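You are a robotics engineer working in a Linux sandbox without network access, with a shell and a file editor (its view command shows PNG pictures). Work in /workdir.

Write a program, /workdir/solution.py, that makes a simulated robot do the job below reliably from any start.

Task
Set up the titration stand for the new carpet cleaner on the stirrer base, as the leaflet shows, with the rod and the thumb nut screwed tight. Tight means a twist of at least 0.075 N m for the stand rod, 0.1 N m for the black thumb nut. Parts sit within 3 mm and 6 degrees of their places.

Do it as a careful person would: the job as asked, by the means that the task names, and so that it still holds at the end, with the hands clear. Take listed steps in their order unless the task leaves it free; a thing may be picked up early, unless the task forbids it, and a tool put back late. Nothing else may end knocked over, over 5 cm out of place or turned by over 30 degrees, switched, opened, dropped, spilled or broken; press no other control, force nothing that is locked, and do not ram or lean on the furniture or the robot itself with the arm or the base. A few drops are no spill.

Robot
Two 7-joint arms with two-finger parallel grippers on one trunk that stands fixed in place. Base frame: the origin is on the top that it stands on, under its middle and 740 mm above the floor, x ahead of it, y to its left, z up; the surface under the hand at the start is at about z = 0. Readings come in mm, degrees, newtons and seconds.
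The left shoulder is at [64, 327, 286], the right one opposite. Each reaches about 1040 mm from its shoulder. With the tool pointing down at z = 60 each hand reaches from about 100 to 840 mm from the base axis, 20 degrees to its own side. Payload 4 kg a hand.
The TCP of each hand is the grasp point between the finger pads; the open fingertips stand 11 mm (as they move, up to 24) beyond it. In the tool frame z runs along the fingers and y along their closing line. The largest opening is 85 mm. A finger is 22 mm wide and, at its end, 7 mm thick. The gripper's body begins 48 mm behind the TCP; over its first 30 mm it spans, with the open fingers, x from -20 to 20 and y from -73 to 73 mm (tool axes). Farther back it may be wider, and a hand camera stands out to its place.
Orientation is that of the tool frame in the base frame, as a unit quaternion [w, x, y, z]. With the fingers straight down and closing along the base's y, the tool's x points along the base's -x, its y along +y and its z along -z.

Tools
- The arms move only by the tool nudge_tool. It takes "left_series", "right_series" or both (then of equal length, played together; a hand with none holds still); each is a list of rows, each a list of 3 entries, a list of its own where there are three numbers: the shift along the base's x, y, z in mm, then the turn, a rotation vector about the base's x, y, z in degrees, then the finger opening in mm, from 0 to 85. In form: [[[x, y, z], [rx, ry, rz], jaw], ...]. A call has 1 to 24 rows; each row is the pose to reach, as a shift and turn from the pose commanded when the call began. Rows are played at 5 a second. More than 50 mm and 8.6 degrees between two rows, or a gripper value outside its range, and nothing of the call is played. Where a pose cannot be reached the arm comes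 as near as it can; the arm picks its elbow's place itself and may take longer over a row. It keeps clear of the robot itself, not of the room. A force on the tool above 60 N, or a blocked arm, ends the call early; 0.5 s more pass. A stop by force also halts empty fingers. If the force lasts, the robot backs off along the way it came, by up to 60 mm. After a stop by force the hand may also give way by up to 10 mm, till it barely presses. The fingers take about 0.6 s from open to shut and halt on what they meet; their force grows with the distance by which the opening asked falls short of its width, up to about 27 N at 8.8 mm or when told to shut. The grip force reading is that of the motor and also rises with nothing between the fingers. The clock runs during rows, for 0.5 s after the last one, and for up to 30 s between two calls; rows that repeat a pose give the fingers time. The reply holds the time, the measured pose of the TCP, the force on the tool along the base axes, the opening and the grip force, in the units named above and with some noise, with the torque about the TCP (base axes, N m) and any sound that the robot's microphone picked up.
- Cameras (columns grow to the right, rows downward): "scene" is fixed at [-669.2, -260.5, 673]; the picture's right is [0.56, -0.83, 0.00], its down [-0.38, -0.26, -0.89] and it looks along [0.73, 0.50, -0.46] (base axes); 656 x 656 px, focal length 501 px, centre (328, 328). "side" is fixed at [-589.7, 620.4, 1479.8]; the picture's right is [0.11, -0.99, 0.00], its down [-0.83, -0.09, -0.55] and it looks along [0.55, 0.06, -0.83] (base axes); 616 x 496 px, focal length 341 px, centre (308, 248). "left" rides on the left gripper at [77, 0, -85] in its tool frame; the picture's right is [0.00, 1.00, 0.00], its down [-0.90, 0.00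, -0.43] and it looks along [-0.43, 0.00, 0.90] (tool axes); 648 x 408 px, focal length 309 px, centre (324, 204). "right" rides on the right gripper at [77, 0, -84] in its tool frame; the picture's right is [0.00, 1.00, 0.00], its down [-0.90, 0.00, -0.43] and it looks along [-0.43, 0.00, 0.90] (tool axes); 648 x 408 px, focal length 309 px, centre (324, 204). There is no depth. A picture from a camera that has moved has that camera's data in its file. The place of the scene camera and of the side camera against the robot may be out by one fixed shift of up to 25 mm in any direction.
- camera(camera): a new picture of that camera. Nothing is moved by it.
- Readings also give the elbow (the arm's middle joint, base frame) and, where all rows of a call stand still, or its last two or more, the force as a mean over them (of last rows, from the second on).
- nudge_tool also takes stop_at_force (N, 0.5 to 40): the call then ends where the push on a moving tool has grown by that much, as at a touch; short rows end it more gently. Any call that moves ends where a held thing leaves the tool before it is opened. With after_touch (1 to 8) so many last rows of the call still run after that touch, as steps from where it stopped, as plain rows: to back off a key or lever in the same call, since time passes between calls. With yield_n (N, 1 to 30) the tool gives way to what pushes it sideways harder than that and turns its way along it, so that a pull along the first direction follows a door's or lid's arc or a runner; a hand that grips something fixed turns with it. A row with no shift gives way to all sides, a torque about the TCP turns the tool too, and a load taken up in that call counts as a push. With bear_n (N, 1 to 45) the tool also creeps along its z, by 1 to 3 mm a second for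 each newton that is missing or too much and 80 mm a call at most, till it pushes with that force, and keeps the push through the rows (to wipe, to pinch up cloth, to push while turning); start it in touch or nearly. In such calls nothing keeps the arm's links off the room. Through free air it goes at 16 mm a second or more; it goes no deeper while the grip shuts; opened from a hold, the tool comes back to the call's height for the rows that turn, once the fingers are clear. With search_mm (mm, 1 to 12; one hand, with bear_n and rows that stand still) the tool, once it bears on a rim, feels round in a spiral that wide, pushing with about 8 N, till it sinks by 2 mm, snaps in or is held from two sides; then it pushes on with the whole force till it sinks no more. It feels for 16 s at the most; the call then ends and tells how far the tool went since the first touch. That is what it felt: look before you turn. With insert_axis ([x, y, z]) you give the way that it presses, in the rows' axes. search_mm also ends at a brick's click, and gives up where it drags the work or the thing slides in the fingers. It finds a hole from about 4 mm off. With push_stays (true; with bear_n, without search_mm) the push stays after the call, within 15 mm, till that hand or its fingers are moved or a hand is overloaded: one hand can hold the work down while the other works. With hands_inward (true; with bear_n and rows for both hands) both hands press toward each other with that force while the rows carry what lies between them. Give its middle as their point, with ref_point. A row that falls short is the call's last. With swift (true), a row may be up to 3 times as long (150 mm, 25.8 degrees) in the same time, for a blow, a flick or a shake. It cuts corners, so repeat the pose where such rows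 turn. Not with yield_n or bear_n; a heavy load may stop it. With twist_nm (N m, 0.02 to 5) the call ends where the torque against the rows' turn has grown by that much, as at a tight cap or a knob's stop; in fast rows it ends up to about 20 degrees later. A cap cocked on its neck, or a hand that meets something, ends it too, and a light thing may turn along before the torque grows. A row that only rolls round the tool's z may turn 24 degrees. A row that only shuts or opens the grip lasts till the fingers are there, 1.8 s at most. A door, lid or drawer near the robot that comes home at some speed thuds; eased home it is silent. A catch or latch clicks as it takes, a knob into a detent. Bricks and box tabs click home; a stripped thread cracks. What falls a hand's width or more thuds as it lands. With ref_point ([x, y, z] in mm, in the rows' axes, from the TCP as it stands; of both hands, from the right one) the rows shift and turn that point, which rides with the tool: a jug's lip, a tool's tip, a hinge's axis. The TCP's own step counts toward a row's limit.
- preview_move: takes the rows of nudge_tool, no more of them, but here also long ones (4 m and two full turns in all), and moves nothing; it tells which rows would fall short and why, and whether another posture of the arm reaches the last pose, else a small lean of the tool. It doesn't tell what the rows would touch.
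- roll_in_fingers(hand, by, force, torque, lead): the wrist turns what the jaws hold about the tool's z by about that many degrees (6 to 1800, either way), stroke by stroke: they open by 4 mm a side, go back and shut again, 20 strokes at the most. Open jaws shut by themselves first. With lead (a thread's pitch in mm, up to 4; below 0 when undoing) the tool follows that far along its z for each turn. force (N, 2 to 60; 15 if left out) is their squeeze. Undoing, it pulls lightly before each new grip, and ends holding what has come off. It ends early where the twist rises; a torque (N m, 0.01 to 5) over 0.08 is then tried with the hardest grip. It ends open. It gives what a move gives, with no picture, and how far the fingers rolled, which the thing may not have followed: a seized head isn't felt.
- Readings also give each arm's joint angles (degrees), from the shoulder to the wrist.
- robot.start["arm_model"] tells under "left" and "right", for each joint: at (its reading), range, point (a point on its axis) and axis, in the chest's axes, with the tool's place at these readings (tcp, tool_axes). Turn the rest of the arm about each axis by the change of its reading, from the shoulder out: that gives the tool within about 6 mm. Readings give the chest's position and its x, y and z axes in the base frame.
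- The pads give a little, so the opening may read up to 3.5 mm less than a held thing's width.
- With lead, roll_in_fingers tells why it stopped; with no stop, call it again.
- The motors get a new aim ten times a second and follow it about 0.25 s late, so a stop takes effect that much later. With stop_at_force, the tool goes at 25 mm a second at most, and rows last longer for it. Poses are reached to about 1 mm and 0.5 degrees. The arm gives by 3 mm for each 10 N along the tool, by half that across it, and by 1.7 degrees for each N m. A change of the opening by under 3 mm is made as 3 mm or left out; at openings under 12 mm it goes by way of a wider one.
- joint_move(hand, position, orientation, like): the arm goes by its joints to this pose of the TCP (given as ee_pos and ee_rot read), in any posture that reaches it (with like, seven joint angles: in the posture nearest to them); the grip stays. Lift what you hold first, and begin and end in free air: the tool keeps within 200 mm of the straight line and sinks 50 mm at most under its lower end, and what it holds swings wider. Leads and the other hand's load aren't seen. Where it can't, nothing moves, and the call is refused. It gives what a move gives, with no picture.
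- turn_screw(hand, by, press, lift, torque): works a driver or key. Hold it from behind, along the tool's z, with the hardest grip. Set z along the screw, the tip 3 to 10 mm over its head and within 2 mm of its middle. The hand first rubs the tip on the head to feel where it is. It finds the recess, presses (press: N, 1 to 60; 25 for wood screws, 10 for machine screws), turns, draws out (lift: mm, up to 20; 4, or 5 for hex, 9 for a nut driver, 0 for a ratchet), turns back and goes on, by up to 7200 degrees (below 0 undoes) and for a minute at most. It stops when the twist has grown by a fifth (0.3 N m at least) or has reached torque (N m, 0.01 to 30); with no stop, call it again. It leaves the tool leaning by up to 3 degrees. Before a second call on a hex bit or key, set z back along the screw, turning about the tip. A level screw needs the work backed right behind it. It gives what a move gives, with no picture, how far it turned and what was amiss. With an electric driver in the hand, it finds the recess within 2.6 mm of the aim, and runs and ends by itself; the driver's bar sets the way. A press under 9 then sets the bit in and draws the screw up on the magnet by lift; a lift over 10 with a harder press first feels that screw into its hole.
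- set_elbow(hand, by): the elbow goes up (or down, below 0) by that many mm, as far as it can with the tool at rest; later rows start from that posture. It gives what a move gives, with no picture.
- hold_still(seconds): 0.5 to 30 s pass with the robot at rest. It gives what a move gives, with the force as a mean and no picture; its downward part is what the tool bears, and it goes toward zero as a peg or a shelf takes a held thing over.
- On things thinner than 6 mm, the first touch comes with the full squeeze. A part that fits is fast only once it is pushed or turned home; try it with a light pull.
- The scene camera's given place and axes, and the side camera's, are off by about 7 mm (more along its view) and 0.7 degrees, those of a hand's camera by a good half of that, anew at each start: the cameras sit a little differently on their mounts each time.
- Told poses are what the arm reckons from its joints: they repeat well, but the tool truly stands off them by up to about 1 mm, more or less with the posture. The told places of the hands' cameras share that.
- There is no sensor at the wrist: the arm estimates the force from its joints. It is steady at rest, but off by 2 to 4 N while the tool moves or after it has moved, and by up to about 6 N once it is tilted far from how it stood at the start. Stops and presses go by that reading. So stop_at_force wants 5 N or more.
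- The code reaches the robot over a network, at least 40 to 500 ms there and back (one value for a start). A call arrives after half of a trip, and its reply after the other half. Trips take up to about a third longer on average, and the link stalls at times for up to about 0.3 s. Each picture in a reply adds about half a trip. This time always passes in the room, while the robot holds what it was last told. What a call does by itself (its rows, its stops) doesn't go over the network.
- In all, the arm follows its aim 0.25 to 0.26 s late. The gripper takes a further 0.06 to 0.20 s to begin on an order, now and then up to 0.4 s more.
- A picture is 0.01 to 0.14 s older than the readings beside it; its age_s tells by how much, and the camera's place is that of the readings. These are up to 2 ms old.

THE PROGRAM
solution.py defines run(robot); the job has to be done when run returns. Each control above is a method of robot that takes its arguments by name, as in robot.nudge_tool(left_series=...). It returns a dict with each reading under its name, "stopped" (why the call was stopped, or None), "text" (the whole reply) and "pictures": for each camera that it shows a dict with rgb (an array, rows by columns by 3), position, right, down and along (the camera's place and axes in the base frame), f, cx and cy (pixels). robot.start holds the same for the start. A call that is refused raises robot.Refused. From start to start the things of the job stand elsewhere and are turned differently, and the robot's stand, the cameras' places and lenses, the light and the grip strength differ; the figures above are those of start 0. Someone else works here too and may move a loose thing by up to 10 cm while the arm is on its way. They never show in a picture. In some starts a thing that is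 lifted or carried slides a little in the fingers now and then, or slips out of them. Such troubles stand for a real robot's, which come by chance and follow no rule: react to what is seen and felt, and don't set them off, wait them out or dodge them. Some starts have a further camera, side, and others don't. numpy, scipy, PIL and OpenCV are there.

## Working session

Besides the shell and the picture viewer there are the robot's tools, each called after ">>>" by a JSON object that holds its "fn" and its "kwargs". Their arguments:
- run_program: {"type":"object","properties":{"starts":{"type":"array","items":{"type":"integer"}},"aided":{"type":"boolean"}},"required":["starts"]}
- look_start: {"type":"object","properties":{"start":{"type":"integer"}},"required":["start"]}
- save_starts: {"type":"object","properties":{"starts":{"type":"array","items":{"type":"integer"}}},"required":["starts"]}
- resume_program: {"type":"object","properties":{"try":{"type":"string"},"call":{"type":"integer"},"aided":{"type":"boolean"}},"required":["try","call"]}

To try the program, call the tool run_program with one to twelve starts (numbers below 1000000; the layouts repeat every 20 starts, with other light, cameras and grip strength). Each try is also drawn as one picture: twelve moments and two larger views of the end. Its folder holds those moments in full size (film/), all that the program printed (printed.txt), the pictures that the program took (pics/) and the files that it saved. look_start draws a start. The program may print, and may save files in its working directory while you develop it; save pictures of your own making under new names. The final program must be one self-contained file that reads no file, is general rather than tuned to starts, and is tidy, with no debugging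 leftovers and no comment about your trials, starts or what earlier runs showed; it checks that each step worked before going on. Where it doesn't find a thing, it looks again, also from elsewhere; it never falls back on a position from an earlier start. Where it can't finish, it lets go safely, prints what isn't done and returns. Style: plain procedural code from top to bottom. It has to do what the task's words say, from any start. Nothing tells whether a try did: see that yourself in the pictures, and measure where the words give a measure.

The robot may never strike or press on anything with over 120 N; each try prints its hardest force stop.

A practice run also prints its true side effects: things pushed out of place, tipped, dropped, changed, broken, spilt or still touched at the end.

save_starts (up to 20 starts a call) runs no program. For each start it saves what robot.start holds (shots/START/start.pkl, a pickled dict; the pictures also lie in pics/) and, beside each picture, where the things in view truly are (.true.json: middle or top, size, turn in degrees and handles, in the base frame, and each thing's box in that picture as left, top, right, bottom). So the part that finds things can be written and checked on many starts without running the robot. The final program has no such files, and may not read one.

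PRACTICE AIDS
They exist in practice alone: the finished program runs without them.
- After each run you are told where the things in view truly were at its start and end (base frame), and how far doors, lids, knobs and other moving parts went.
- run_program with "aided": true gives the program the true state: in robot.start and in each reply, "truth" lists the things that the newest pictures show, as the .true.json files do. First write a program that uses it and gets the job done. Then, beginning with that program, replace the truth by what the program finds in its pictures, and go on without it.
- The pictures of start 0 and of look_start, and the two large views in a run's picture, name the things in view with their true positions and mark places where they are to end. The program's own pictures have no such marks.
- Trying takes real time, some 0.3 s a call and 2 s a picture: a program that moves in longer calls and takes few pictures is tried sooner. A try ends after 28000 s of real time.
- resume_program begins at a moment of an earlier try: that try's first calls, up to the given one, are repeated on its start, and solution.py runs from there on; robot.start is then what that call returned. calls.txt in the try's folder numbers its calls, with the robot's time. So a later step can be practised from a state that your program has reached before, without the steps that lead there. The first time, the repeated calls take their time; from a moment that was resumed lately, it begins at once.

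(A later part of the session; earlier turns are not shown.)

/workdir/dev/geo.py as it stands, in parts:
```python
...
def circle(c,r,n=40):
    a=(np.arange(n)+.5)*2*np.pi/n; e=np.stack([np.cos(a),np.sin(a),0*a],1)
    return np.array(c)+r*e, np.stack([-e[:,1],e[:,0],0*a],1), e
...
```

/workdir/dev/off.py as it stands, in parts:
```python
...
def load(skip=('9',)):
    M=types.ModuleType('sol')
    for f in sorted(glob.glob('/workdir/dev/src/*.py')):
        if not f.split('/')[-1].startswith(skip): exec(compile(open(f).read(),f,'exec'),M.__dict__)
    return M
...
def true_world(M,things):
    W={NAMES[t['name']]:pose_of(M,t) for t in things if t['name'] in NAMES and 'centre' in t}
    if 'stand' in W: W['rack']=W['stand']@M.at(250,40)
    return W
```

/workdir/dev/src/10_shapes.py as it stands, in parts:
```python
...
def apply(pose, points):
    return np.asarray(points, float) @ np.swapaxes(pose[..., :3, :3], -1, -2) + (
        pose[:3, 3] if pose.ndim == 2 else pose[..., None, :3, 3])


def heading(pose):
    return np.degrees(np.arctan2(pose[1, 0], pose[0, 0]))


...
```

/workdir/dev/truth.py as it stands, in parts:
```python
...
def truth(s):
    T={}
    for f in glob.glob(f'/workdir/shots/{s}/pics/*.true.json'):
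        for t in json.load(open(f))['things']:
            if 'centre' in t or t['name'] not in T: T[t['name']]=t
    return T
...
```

```bash
cd /workdir && cat dev/geo.py dev/fitparts.py dev/truth.py dev/fake.py
```

```text
# offline geometry tools
import numpy as np, cv2, json, glob, pickle
from scipy.spatial.transform import Rotation as Rot
from scipy.optimize import least_squares
from scipy.ndimage import map_coordinates, gaussian_filter
def mkview(p):
    A=np.array([p['right'],p['down'],p['along']]).T
    u,_,vt=np.linalg.svd(A); A=u@vt
    im=gaussian_filter(p['rgb'].astype(float),(0.6,0.6,0))
    return dict(pos=np.array(p['position'],float),A=A,f=p['f'],c=np.array([p['cx'],p['cy']])-0.5,rgb=p['rgb'],im=im)
def loadpic(path):
    p=json.load(open(path[:-4]+'.json')); p['rgb']=cv2.imread(path)[:,:,::-1].copy(); return mkview(p)
def campose(v,cal): return v['pos']+v['A']@cal[:3], v['A']@Rot.from_rotvec(np.radians(cal[3:6])).as_matrix()
def proj(v,cal,P):
    o,A=campose(v,cal); Q=(P-o)@A; xy=Q[:,:2]/Q[:,2:]
    r2=(xy**2).sum(1,keepdims=True)
    c=v['c']+(cal[8:10] if len(cal)>8 else 0)
    return c+v['f']*(1+cal[6]/100)*xy*(1+cal[7]/100*r2)
def ray(v,cal,px):
    o,A=campose(v,cal); c=v['c']+(cal[8:10] if len(cal)>8 else 0)
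    d=(np.array(px,float)-c)/(v['f']*(1+cal[6]/100)); xy=d.copy()
    for _ in range(6): xy=d/(1+cal[7]/100*(xy**2).sum(-1,keepdims=True))
    return o,np.concatenate([xy,np.ones(xy.shape[:-1]+(1,))],-1)@A.T
def onz(v,cal,px,z):
    o,d=ray(v,cal,px); return o+d*((z-o[2])/d[...,2:])
def circle(c,r,n=40):
    a=(np.arange(n)+.5)*2*np.pi/n; e=np.stack([np.cos(a),np.sin(a),0*a],1)
    return np.array(c)+r*e, np.stack([-e[:,1],e[:,0],0*a],1), e
def seg(a,b,n=25):
    a=np.array(a,float);b=np.array(b,float);t=np.linspace(.08,.92,n)[:,None]
    return a+(b-a)*t,np.tile((b-a)/np.linalg.norm(b-a),(n,1))
def sides(c,r,z0,z1,eye,n=10):
    d=eye[:2]-np.array(c); L=np.linalg.norm(d); a0=np.arctan2(d[1],d[0]); da=np.arccos(min(r/L,1))
    out=[]
    for s in(1,-1):
        x=np.array(c)+r*np.array([np.cos(a0+s*da),np.sin(a0+s*da)])
        out.append(seg([*x,z0],[*x,z1],n))
    return np.vstack([o[0] for o in out]),np.vstack([o[1] for o in out])
def fingermask(px):
    x=np.abs(px[:,0]-324); return (px[:,1]>225)&((x>85)|(px[:,1]>330))
def search(v,px,nrm,R):
    t=np.arange(-R-1,R+1.01,.5)
    S=px[:,None]+nrm[:,None]*t[None,:,None]
    prof=np.stack([map_coordinates(v['im'][:,:,c],[S[...,1],S[...,0]],order=1,mode='nearest') for c in range(3)],-1)
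    g=np.linalg.norm(prof[:,2:]-prof[:,:-2],axis=-1); tt=t[1:-1]
    k=np.argmax(g[:,1:-1]*np.exp(-.5*(tt[1:-1]/R)**2),1)+1; i=np.arange(len(k))
    a,b,c=g[i,k-1],g[i,k],g[i,k+1]; den=a-2*b+c
    off=tt[k]+.5*np.clip(.5*(a-c)/np.where(den<-1e-6,den,-1e9),-1,1)
    ok=(b>=a)&(b>=c)&(b>8)
    return off,ok
def fit(views,x0,model,calof,ranges=(8,5,3,2,1.5),prior=None,mask=fingermask,verbose=True):
    """model(x,view,eye)-> P,T,visible"""
    x=np.array(x0,float)
    for R in ranges:
        obs=[]
        for v in views:
            cal=calof(x,v); eye=campose(v,cal)[0]
            P,T,vis=model(x,v,eye); px=proj(v,cal,P); d=proj(v,cal,P+.1*T)-px; d/=np.linalg.norm(d,axis=1,keepdims=True)+1e-12
            n=np.stack([d[:,1],-d[:,0]],1); off,ok=search(v,px,n,R)
            ok&=vis&(px[:,0]>4)&(px[:,0]<644)&(px[:,1]>4)&(px[:,1]<404)
            if mask: ok&=~mask(px)
            obs.append((ok,px+n*off[:,None],n,eye))
        def res(x,split=False):
            o=[]
            for v,(ok,q,n,eye) in zip(views,obs):
                o.append(((proj(v,calof(x,v),model(x,v,eye)[0])-q)*n).sum(1)[ok])
            if split: return o
            if prior: o.append(prior(x))
            return np.concatenate(o)
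        s=least_squares(res,x,loss='cauchy',f_scale=max(.3,R/5),diff_step=None,x_scale='jac',max_nfev=12); x=s.x
    if verbose: print('med abs',[round(float(np.median(np.abs(o))),2) if len(o) else None for o in res(x,True)])
    return x
def overlay(v,cal,P,box=None,s=3):
    px=proj(v,cal,P)
    if box is None:
        lo=np.maximum(px.min(0)-12,0).astype(int); hi=np.minimum(px.max(0)+12,[648,408]).astype(int); box=(*lo,*hi)
    im=cv2.resize(v['rgb'][box[1]:box[3],box[0]:box[2],::-1],None,fx=s,fy=s,interpolation=cv2.INTER_CUBIC)
    for p in (px-box[:2]+.5)*s-.5: cv2.circle(im,(int(round(p[0])),int(round(p[1]))),1,(255,0,255),-1)
    return im
def tile(ims,path='/workdir/dev/m.png',W=1900):
    x=y=h=0;pos=[]
    for im in ims:
        if x+im.shape[1]>W and x>0: x=0;y+=h;h=0
        pos.append((x,y));x+=im.shape[1]+2;h=max(h,im.shape[0]+2)
    C=np.zeros((y+h,max(p[0]+im.shape[1] for p,im in zip(pos,ims)),3),np.uint8)
    for (x,y),im in zip(pos,ims): C[y:y+im.shape[0],x:x+im.shape[1]]=im
    cv2.imwrite(path,C)
import sys; sys.path.insert(0,'/workdir/dev')
from geo import *
np.set_printoptions(precision=2,suppress=True,linewidth=150)
L=pickle.load(open('/workdir/runs/006_start2/log.pkl','rb'))
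V=[mkview(l[2]) for l in L]
OLD=[loadpic(f) for f in sorted(glob.glob('/workdir/runs/004_start2/pics/0*_*.png')) if '000' not in f[-14:]]
def cyl(c,r,z0,z1,e,top=True,bot=True):
    out=[]
    P,T,n=circle([*c,z1],r,28); out.append((P,T,(((e-P)*n).sum(1)<0)&top|(top==2)))
    P,T,n=circle([*c,z0],r,28); out.append((P,T,(((e-P)*n).sum(1)>0)&bool(bot)))
    P,T=sides(c,r,z0,z1,e); out.append((P,T,np.ones(len(P),bool)))
    return out
def hole(c,r,z,e=None):
    P,T,n=circle([*c,z],r,24); return [(P,T,np.ones(len(P),bool))]
def rect(W,D0,D1,H,e):
    out=[]
    for a,b,vis in [((-W,D0),(W,D0),e[1]>D0),((W,D0),(W,D1),e[0]<W),((W,D1),(-W,D1),e[1]<D1),((-W,D1),(-W,D0),e[0]>-W)]:
        P,T=seg([*a,H],[*b,H]); out.append((P,T,np.full(len(P),vis)))
    return out
def run(views,cal,g0,fn,ranges=(6,4,3,2,1.5),fixed={},s=3,show=2,freecal=False):
    names=list(g0)
    def model(x,v,eye):
        g=dict(zip(names,x[8:]),**fixed); R=Rot.from_euler('z',g['yaw'],degrees=True).as_matrix(); o=np.array([g['X'],g['Y'],0]); e=(eye-o)@R
        out=fn(g,e)
        return np.vstack([a[0] for a in out])@R.T+o,np.vstack([a[1] for a in out])@R.T,np.concatenate([a[2] for a in out]).astype(bool)
    x0=np.r_[cal,list(g0.values())]
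    x=fit(views,x0,model,lambda x,v:x[:8],ranges=ranges,prior=lambda x:np.r_[(x[:8]-cal)*(.03 if freecal else 300),(x[8:]-x0[8:])*.02])
    print(dict(zip(names,x[8:].round(2).tolist())))
    ims=[]
    for v in views[:show]:
        P,T,vis=model(x,v,campose(v,x[:8])[0]); ims.append(overlay(v,x[:8],P[vis],s=s))
    return x,ims
def base(g,e):
    out=rect(80,-95,95,45,e)
    for c,r,h in [((0,g['rv']),35,g['rh']),((g['cu'],g['cv']),g['cr'],g['ch']),((-g['cu'],g['cv']),g['cr'],g['ch'])]: out+=cyl(c,r,45,45+h,e)[:2]
    P,T=sides((0,g['pv']),3,50,145,e); out.append((P,T,np.full(len(P),np.hypot(e[0],e[1]-g['pv'])>25)))
    return out
if __name__=='__main__':
    g0=dict(X=314.4,Y=-95,yaw=-90,rv=-20,rh=14,cu=58.4,cv=-63.4,cr=17.2,ch=17.5,pv=29)
    x,im=run(V[:8],np.zeros(8),g0,base,(12,8,6,4,3,2,1.5),freecal=True); cl=x[:8]; print(cl); bl=x[8:11]
    VR=[mkview(l[2]) for l in pickle.load(open('/workdir/runs/005_start2/log.pkl','rb'))[:16]]
    x,im=run(VR,np.zeros(8),g0,base,(12,8,6,4,3,2,1.5),freecal=True); cr=x[:8]; print(cr); br=x[8:11]
    np.save('/workdir/dev/cal2.npy',np.array([cl,cr]))
    ims=[]
    x,im=run([V[7],V[6],V[1],V[2],V[3]],cl,dict(su=0,sv=72,r=3,h=55),lambda g,e:cyl((g['su'],g['sv']),g['r'],45,g['h'],e,top=2),fixed=dict(X=bl[0],Y=bl[1],yaw=bl[2]),s=6); ims+=im
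    def head(g,e):
        return rect(g['W'],-g['D'],g['D'],g['H'],e)+hole((0,g['v1']),g['r1'],g['H'])+hole((0,g['v2']),g['r2'],g['H'])+hole((0,g['v3']),g['r3'],g['H'])+hole((g['u4'],g['v4']),g['r4'],g['H'])+hole((g['u5'],g['v5']),g['r5'],g['H'])
    x,im=run(V[13:16]+[OLD[7]],cl,dict(X=143,Y=167,yaw=117,W=29,D=67.5,H=20,v1=52,r1=6.5,v2=9,r2=3.5,v3=-20,r3=8,u4=-14,v4=-47,r4=9.5,u5=16,v5=-47,r5=6),head); ims+=im
    x,im=run(V[11:13]+[OLD[8]],cl,dict(X=442,Y=61,yaw=-159,W=15,D=51,H=12,v1=36,r1=7,v2=-36,r2=7),lambda g,e:rect(g['W'],-g['D'],g['D'],g['H'],e)+hole((0,g['v1']),g['r1'],g['H'])+hole((0,g['v2']),g['r2'],g['H'])); ims+=im
    x,im=run(V[16:19],cl,dict(X=151,Y=350,r=12,h=81,ri=6.6),lambda g,e:cyl((0,0),g['r'],0,g['h'],e)+hole((0,0),g['ri'],g['h']),fixed=dict(yaw=0)); ims+=im[:1]
    x,im=run(V[35:37]+[OLD[6]],cr,dict(X=220,Y=-259,r=15,h=20,ri=4),lambda g,e:cyl((0,0),g['r'],0,g['h'],e)+hole((0,0),g['ri'],g['h']),fixed=dict(yaw=0),s=4); ims+=im[:1]
    tile(ims)
import json,glob,pickle
def truth(s):
    T={}
    for f in glob.glob(f'/workdir/shots/{s}/pics/*.true.json'):
        for t in json.load(open(f))['things']:
            if 'centre' in t or t['name'] not in T: T[t['name']]=t
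    return T
def start(s): return pickle.load(open(f'/workdir/shots/{s}/start.pkl','rb'))
# kinematic stand-in for the robot, to shake out the program's logic offline (dev only)
import sys,os; sys.path.insert(0,'/workdir/dev')
from off import *
from scipy.spatial.transform import Rotation as Rot
class Fake:
    class Refused(Exception): pass
    def __init__(s,M,n):
        s.M=M; s.start=start(n); s.r={k:v for k,v in s.start.items() if k!='pictures'}; s.T=list(truth(n).values()); s.n=0
    def pose(s,h): s.M.state['readings']=s.r; return s.M.measured(h)
    def set(s,h,T,like):
        Q=s.M.postures(h,T,np.arange(-100.,101,5)); q=Q[np.abs(Q-like).sum(1).argmin()]
        x,y,z,w=Rot.from_matrix(T[:3,:3]).as_quat(); s.r=dict(s.r); s.r.update({h+'_ee_pos':T[:3,3].tolist(),h+'_ee_rot':[w,x,y,z],h+'_joint angles':q.tolist(),'stopped':None}); s.n+=1; return s.r
    def nudge_tool(s,left_series=None,right_series=None,**kw):
        h='left' if left_series else 'right'; rows=left_series or right_series; assert len(rows)<=24
        assert np.linalg.norm(rows[0][0])<=50 and np.linalg.norm(rows[0][1])<=8.6
        T=s.pose(h); T[:3,3]+=rows[-1][0]; T[:3,:3]=Rot.from_rotvec(rows[-1][1],degrees=True).as_matrix()@T[:3,:3]
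        s.set(h,T,s.r[h+'_joint angles']); s.r['time_s']+=len(rows)*.2+.7
        j=rows[-1][2]; s.r[h+"_opening"]=(j+12 if j else 8) if (len(rows)==3 and j<s.r[h+'_opening']) else (s.r[h+'_opening'] if abs(s.r[h+"_opening"]-(j+12 if j else 8))<.1 else j); return s.r
    def joint_move(s,hand,position,orientation,like):
        T=np.eye(4); T[:3,3]=position; w,x,y,z=orientation; T[:3,:3]=Rot.from_quat([x,y,z,w]).as_matrix()
        s.r['time_s']+=1+np.abs(np.array(like)-s.r[hand+'_joint angles']).max()/45; return s.set(hand,T,like)
    def camera(s,camera): return dict(pictures={camera:None},truth=[t for t in s.T if 'size' in t and NAMES.get(t['name']) not in s.M.state.setdefault('moved',set())])
    def roll_in_fingers(s,hand,**kw): s.r=dict(s.r,stopped='the twist at the wrist rose to the torque asked for'); return s.r
if __name__=='__main__':
    import time
    os.makedirs('/tmp/fake',exist_ok=True); os.chdir('/tmp/fake')
    for n in map(int,sys.argv[1:]):
        M=load(); F=Fake(M,n); t=time.time(); L=[]
        M.note=lambda *a:L.append(' '.join(map(str,a)))
        def cl(hand,tag): M.state['moved'].add(M.state[hand]['load'][0])
        M.check_load=cl
        W=true_world(M,F.T)
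        for k in list(M.PARTS):
            if k not in W: del M.PARTS[k]
        M.run(F); print(n,'%.0fs cpu'%(time.time()-t),'%.0fs'%F.r['time_s'],F.n,[l for l in L if 'skip' in l or 'screw' in l])
```

View /workdir/start0/pics/000_scene.png

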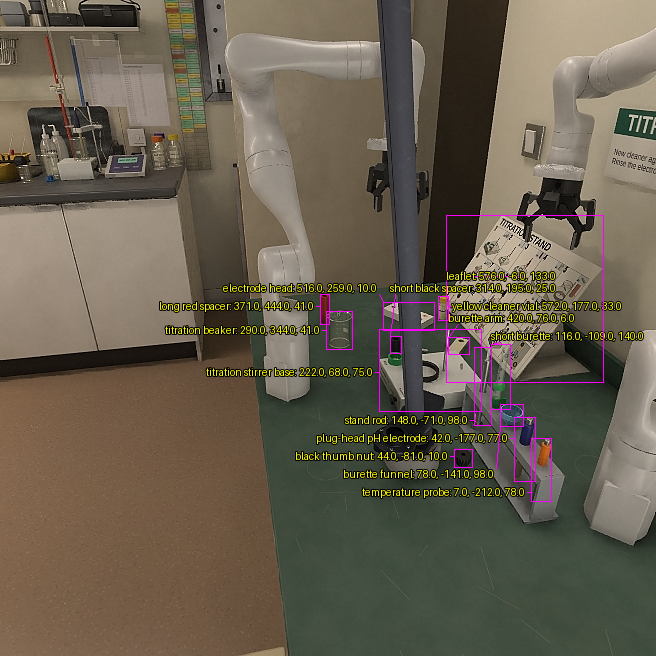

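```bash
cd /workdir && cat > dev/data.py <<'E'
import pickle,glob,numpy as np,cv2
RUNS=['017_start%d'%i for i in range(10)]+['021_start%d'%i for i in (10,11,12,13,14,15,16,17,18,19,21,23)]
def metas(run):
    out=[]
    with open('/workdir/runs/%s/meta.pkl'%run,'rb') as f:
        while True:
            try: out.append(pickle.load(f))
            except EOFError: return out
def tile(ims,path='/workdir/dev/m.png',W=1950):
    x=y=h=0;pos=[]
    for im in ims:
        if x+im.shape[1]>W and x>0: x=0;y+=h;h=0
        pos.append((x,y));x+=im.shape[1]+2;h=max(h,im.shape[0]+2)
    C=np.zeros((y+h,max(p[0]+im.shape[1] for p,im in zip(pos,ims)),3),np.uint8)
    for (x,y),im in zip(pos,ims): C[y:y+im.shape[0],x:x+im.shape[1]]=im
    cv2.imwrite(path,C[:,:,::-1])
def lab(im,t):
    im=np.ascontiguousarray(im); cv2.putText(im,t,(3,12),cv2.FONT_HERSHEY_SIMPLEX,.42,(255,255,0),1,cv2.LINE_AA); return im
E
python3 - <<'E'
import sys; sys.path.insert(0,'/workdir/dev')
from data import *
M=metas('021_start16')
print(len(M),[m['tag'] for m in M][:40])
print(M[0]['pic'].keys())
tile([lab(m['pic']['rgb'].copy(),m['hand']+m['tag']) for m in M if m['tag'] in('find','survey')][:15])
E
```

```text
112 ['find', 'survey', 'survey', 'survey', 'survey', 'survey', 'survey', 'survey', 'survey', 'survey', 'survey', 'survey', 'cal', 'cal', 'cal', 'cal', 'cal', 'cal', 'cal', 'cal', 'cal', 'cal', 'cal', 'hover:stand rod', 'low:stand rod', 'gripped:stand rod', 'lifted:stand rod', 'over:stand rod', 'seat:stand rod', 'seat:stand rod', 'hover:long red spacer', 'low:long red spacer', 'gripped:long red spacer', 'lifted:long red spacer', 'over:long red spacer', 'seat:long red spacer', 'hover:beaker', 'low:beaker', 'gripped:beaker', 'lifted:beaker']
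dict_keys(['position', 'right', 'down', 'along', 'f', 'cx', 'cy', 'age_s', 'rgb'])
```

View /workdir/dev/m.png

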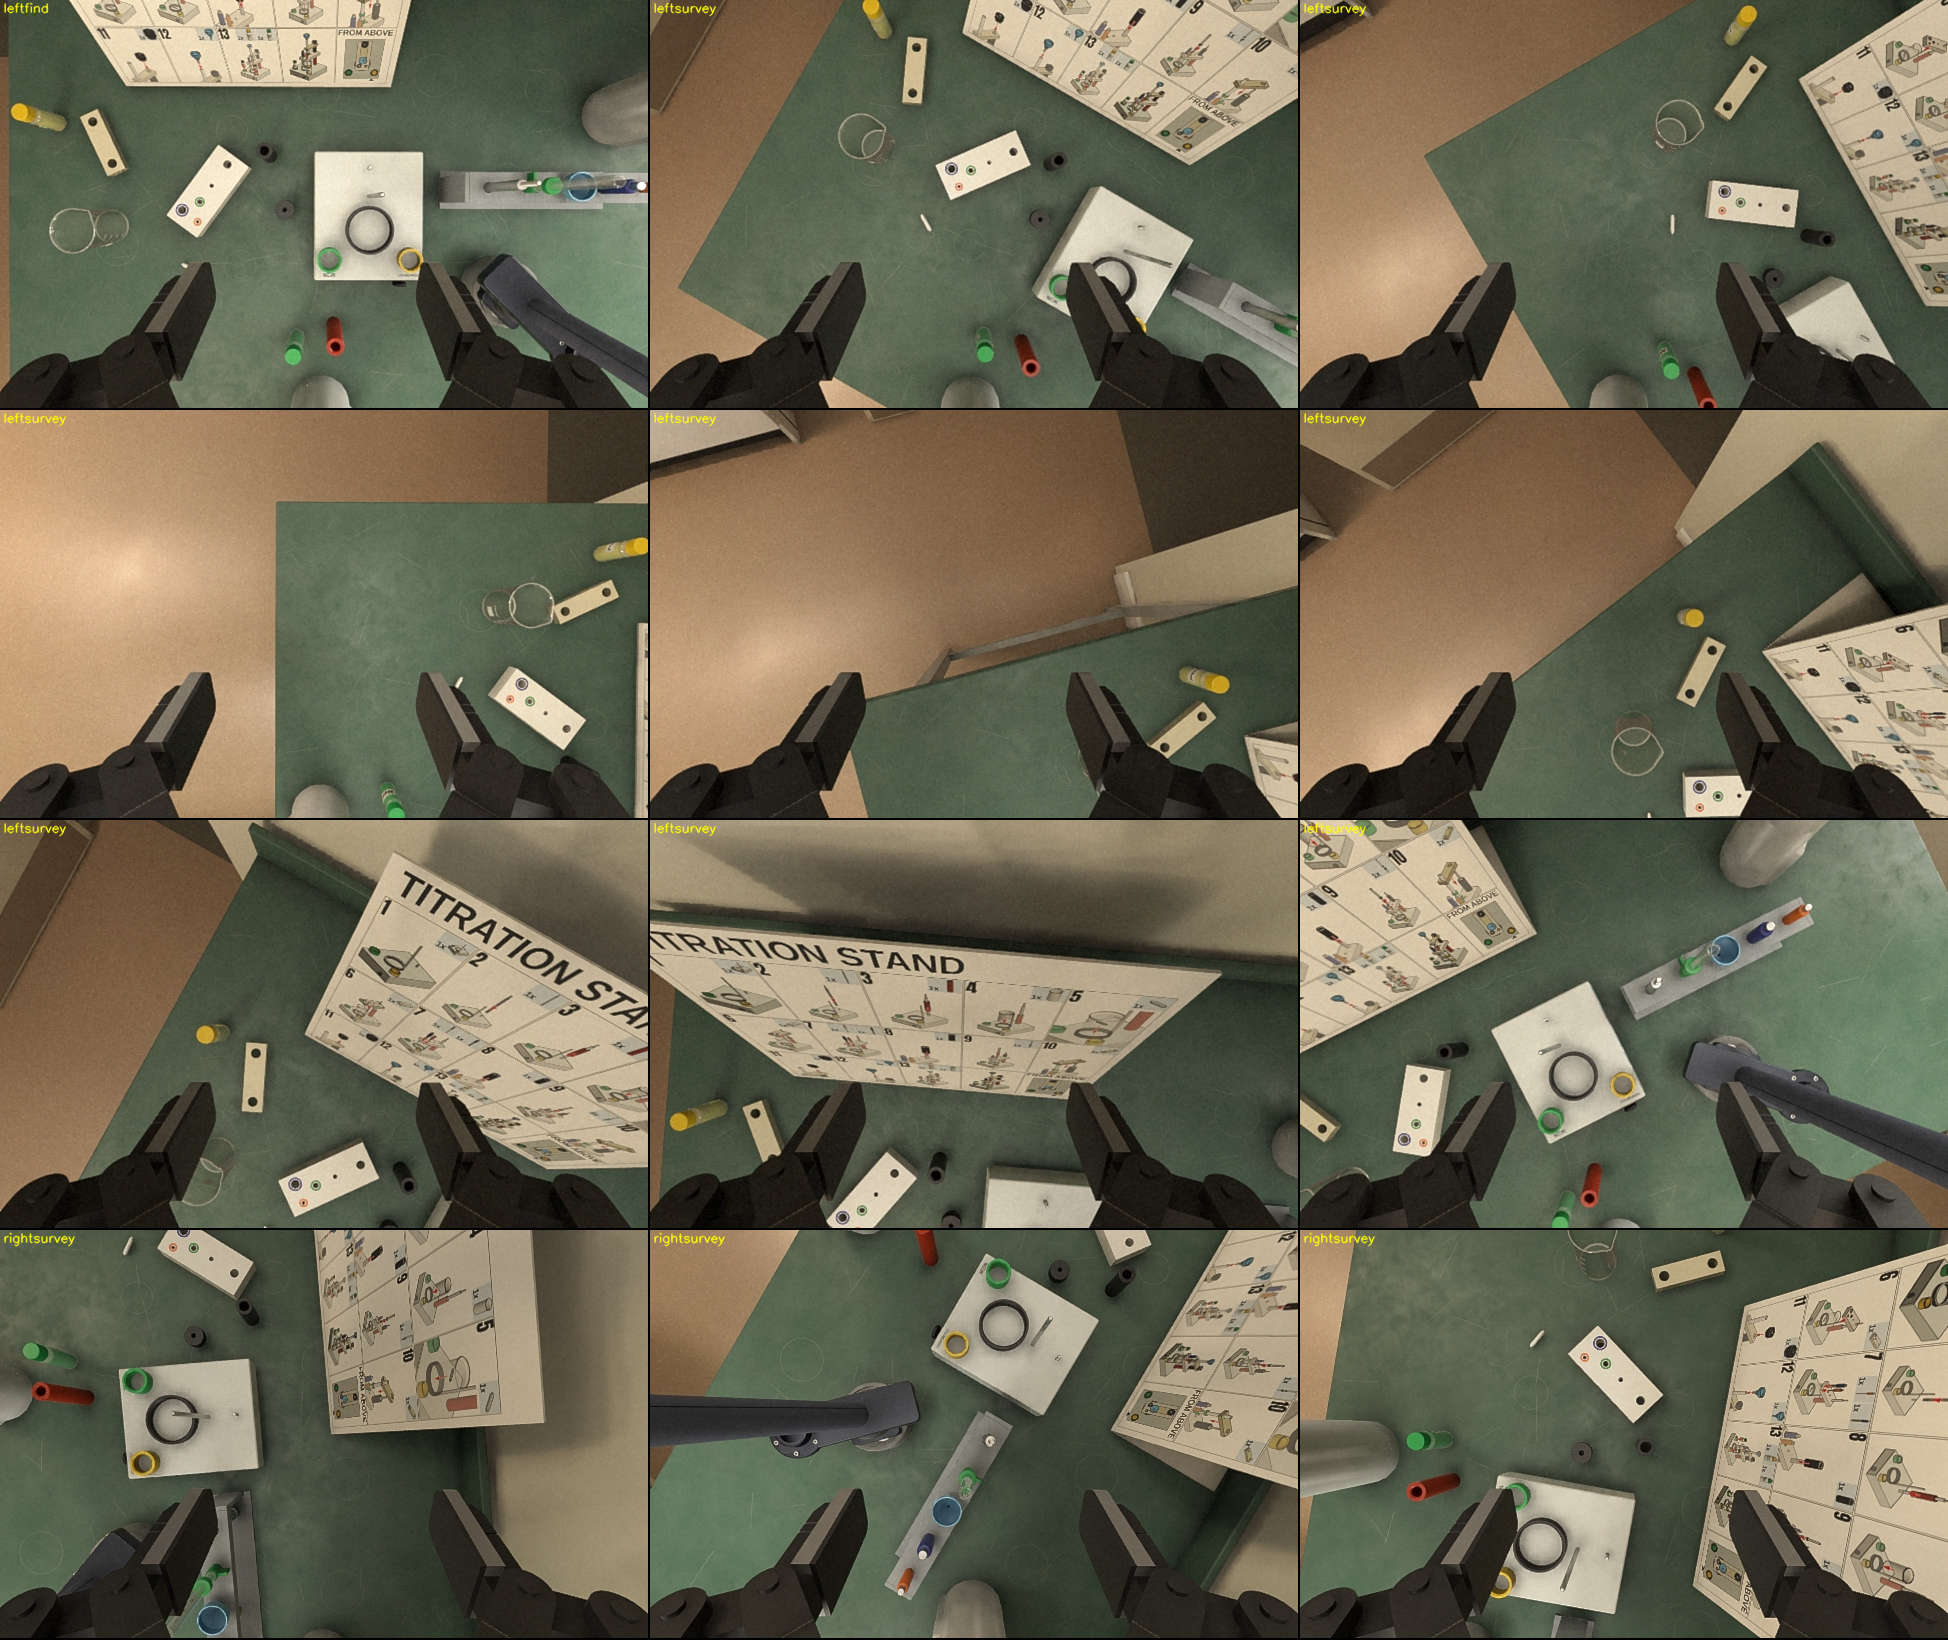

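```bash
cd /workdir && python3 - <<'E'
import sys; sys.path.insert(0,'/workdir/dev')
from data import *
ims=[]
for r in RUNS:
    M=metas(r)
    ims.append(lab(cv2.resize(M[0]['pic']['rgb'],None,fx=.74,fy=.74,interpolation=cv2.INTER_AREA),r))
    pickle.dump([m for m in M if m['tag'] in('find','survey','cal')],open('/tmp/sv_%s.pkl'%r,'wb'))
tile(ims)
E
python3 - <<'E'
import sys; sys.path.insert(0,'/workdir/dev')
from off import *
M=load()
import cv2
C=np.full((1000,1400,3),255,np.uint8)
def P(p): return (int(900+p[0]),int(520-p[1]))
col={'long red spacer':(0,0,255),'beaker':(200,200,0),'stir bar':(255,0,255),'electrode head':(128,128,128),'short black spacer':(0,0,0),'burette arm':(0,160,220),'thumb nut':(60,60,120),'yellow vial':(0,220,255),'green vial':(0,180,0)}
allp=[]
for s in range(20):
    W=true_world(M,truth(s).values()); I=np.linalg.inv(W['stand'])
    for n,c in col.items():
        if n in W: p=(I@W[n])[:2,3]; allp.append(p); cv2.circle(C,P(p),6,c,-1)
    for b in ([0,0,0],[60,330,0],[60,-330,0]): cv2.circle(C,P(M.apply(I,b)),52,(150,150,150),1)
    if 'leaflet' in W: cv2.line(C,P(M.apply(I@W['leaflet'],[-210,0,0])),P(M.apply(I@W['leaflet'],[210,0,0])),(0,0,0))
    print(s,[ (round(float((I@W[n])[0,3]),1),round(float((I@W[n])[1,3]),1),round(float(M.heading(I@W[n])))) for n in ('stand rod','burette','funnel','pH electrode','temperature probe') if n in W])
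cv2.rectangle(C,P((-80,-95)),P((80,95)),(0,0,0)); cv2.rectangle(C,P((125,15)),P((375,65)),(0,0,0))
allp=np.array(allp); print(allp.min(0),allp.max(0))
cv2.imwrite('/tmp/lay.png',C)
E
```

```text
0 [(150.6, 39.5, 0), (200.1, 39.2, 0), (249.6, 39.5, 0), (300.5, 39.5, 0), (350.0, 39.5, 0)]
1 [(150.0, 40.5, 0), (200.0, 40.0, 0), (250.0, 40.5, 0), (300.0, 40.5, 0), (350.0, 40.5, 0)]
2 [(150.0, 40.5, 0), (200.0, 40.0, 0), (250.0, 40.5, 0), (300.0, 40.5, 0), (350.0, 40.5, 0)]
3 [(150.0, 40.5, 0), (200.0, 40.0, 0), (250.0, 40.5, 0), (300.0, 40.5, 0), (350.0, 40.5, 0)]
4 [(149.9, 40.2, 0), (200.1, 39.2, 0), (249.6, 39.5, 0), (300.5, 39.5, 0), (350.0, 39.5, 0)]
5 [(149.9, 40.2, 0), (200.1, 40.6, 0), (250.3, 40.2, 0), (299.8, 40.2, 0), (350.0, 40.9, 0)]
6 [(149.9, 40.2, 0), (200.1, 40.6, 0), (250.3, 40.2, 0), (299.8, 40.2, 0), (350.0, 40.9, 0)]
7 [(149.9, 40.2, 0), (200.1, 40.6, 0), (250.3, 40.2, 0), (299.8, 40.2, 0), (350.0, 40.9, 0)]
8 [(149.9, 40.2, 0), (200.1, 39.2, 0), (249.6, 39.5, 0), (300.5, 39.5, 0), (350.0, 39.5, 0)]
9 [(149.9, 40.2, 0), (200.1, 40.6, 0), (250.3, 40.2, 0), (299.8, 40.2, 0), (350.0, 40.9, 0)]
10 [(150.0, 40.5, 0), (200.0, 40.0, 0), (250.0, 40.5, 0), (300.0, 40.5, 0), (350.0, 40.5, 0)]
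11 [(149.9, 40.2, 0), (200.1, 40.6, 0), (250.3, 40.2, 0), (299.8, 40.2, 0), (350.7, 40.2, 0)]
12 [(149.9, 40.2, 0), (200.1, 40.6, 0), (250.3, 40.2, 0), (299.8, 40.2, 0), (350.7, 40.2, 0)]
13 [(150.0, 40.5, 0), (200.0, 40.0, 0), (250.0, 40.5, 0), (300.0, 40.5, 0), (350.0, 40.5, 0)]
14 [(149.9, 40.2, 0), (200.1, 40.6, 0), (250.3, 40.2, 0), (299.8, 40.2, 0), (350.0, 40.9, 0)]
15 [(150.6, 39.5, 0), (200.1, 39.2, 0), (249.6, 39.5, 0), (300.5, 39.5, 0), (350.0, 39.5, 0)]
16 [(149.9, 40.2, 0), (200.1, 39.2, 0), (249.6, 39.5, 0), (300.5, 39.5, 0), (350.0, 39.5, 0)]
17 [(150.6, 39.5, 0), (200.1, 39.2, 0), (249.6, 39.5, 0), (300.5, 39.5, 0), (350.0, 39.5, 0)]
18 [(150.6, 39.5, 0), (200.1, 39.2, 0), (249.6, 39.5, 0), (300.5, 39.5, 0), (350.0, 39.5, 0)]
19 [(149.9, 40.2, 0), (200.1, 40.6, 0), (250.3, 40.2, 0), (299.8, 40.2, 0), (350.7, 40.2, 0)]
[-556.49 -239.14] [272.   243.11]
```

View /workdir/dev/m.png

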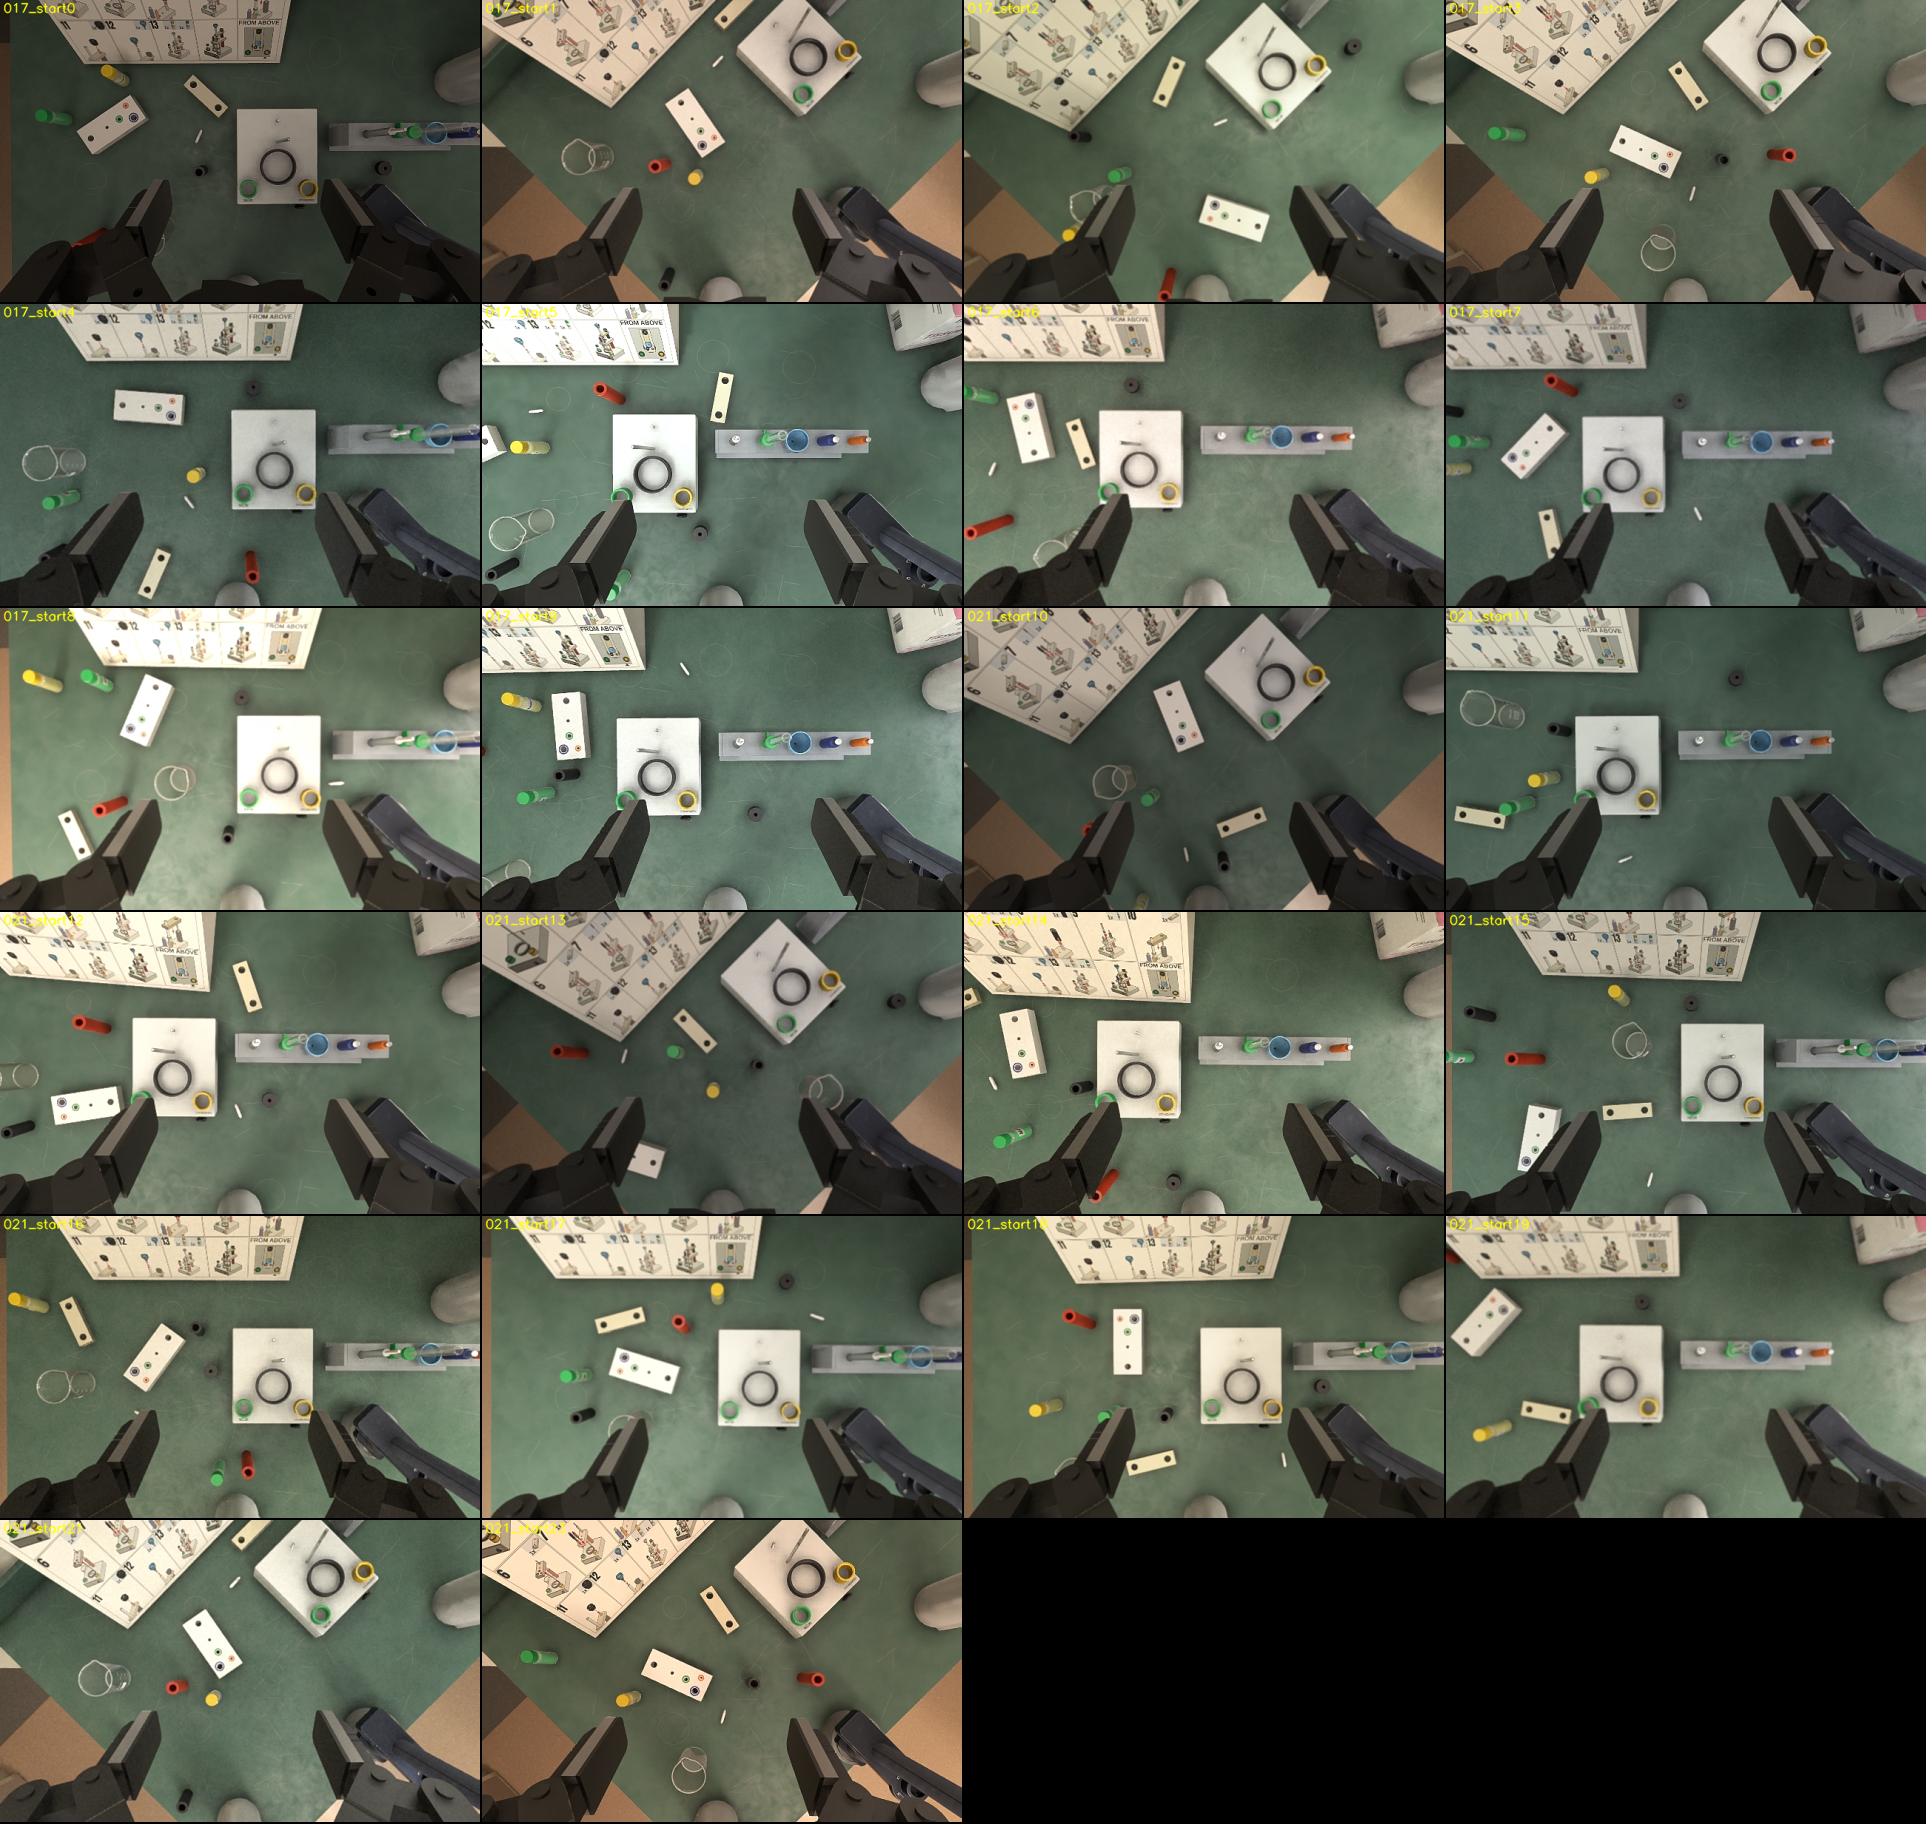

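View /tmp/lay.png

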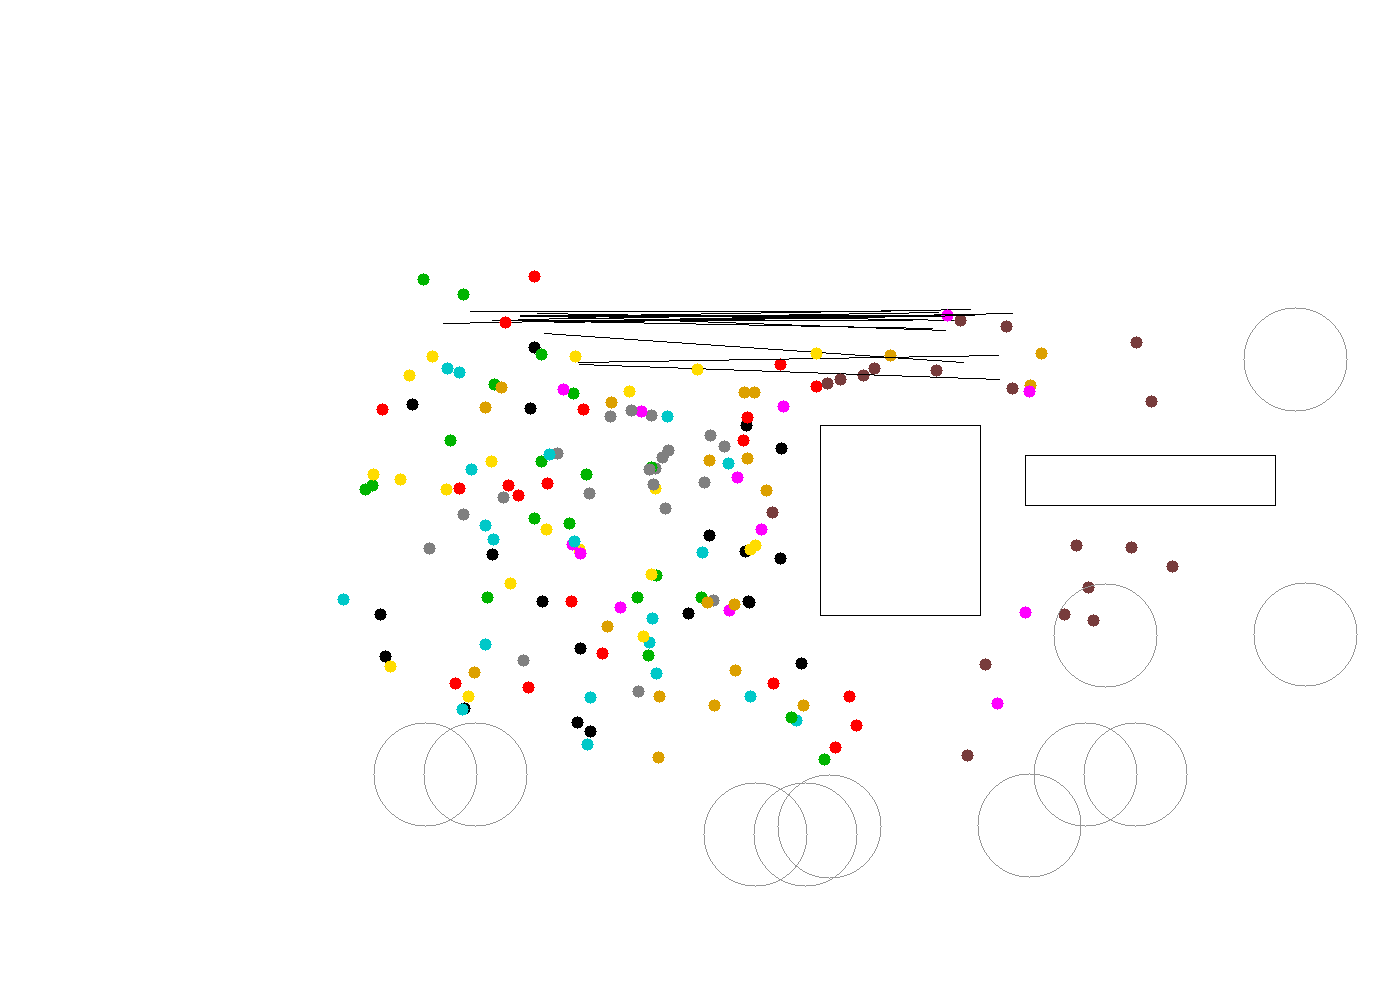

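```bash
cd /workdir && python3 - <<'E'
import sys; sys.path.insert(0,'/workdir/dev')
from data import *
M=metas('021_start16')
ims=[lab(m['pic']['rgb'][60:408,194:454].copy(),m['tag']) for m in M if m['tag'].split(':')[0] in('low','lifted')]
tile(ims,W=1840)
E
```

```text
(no output)
```

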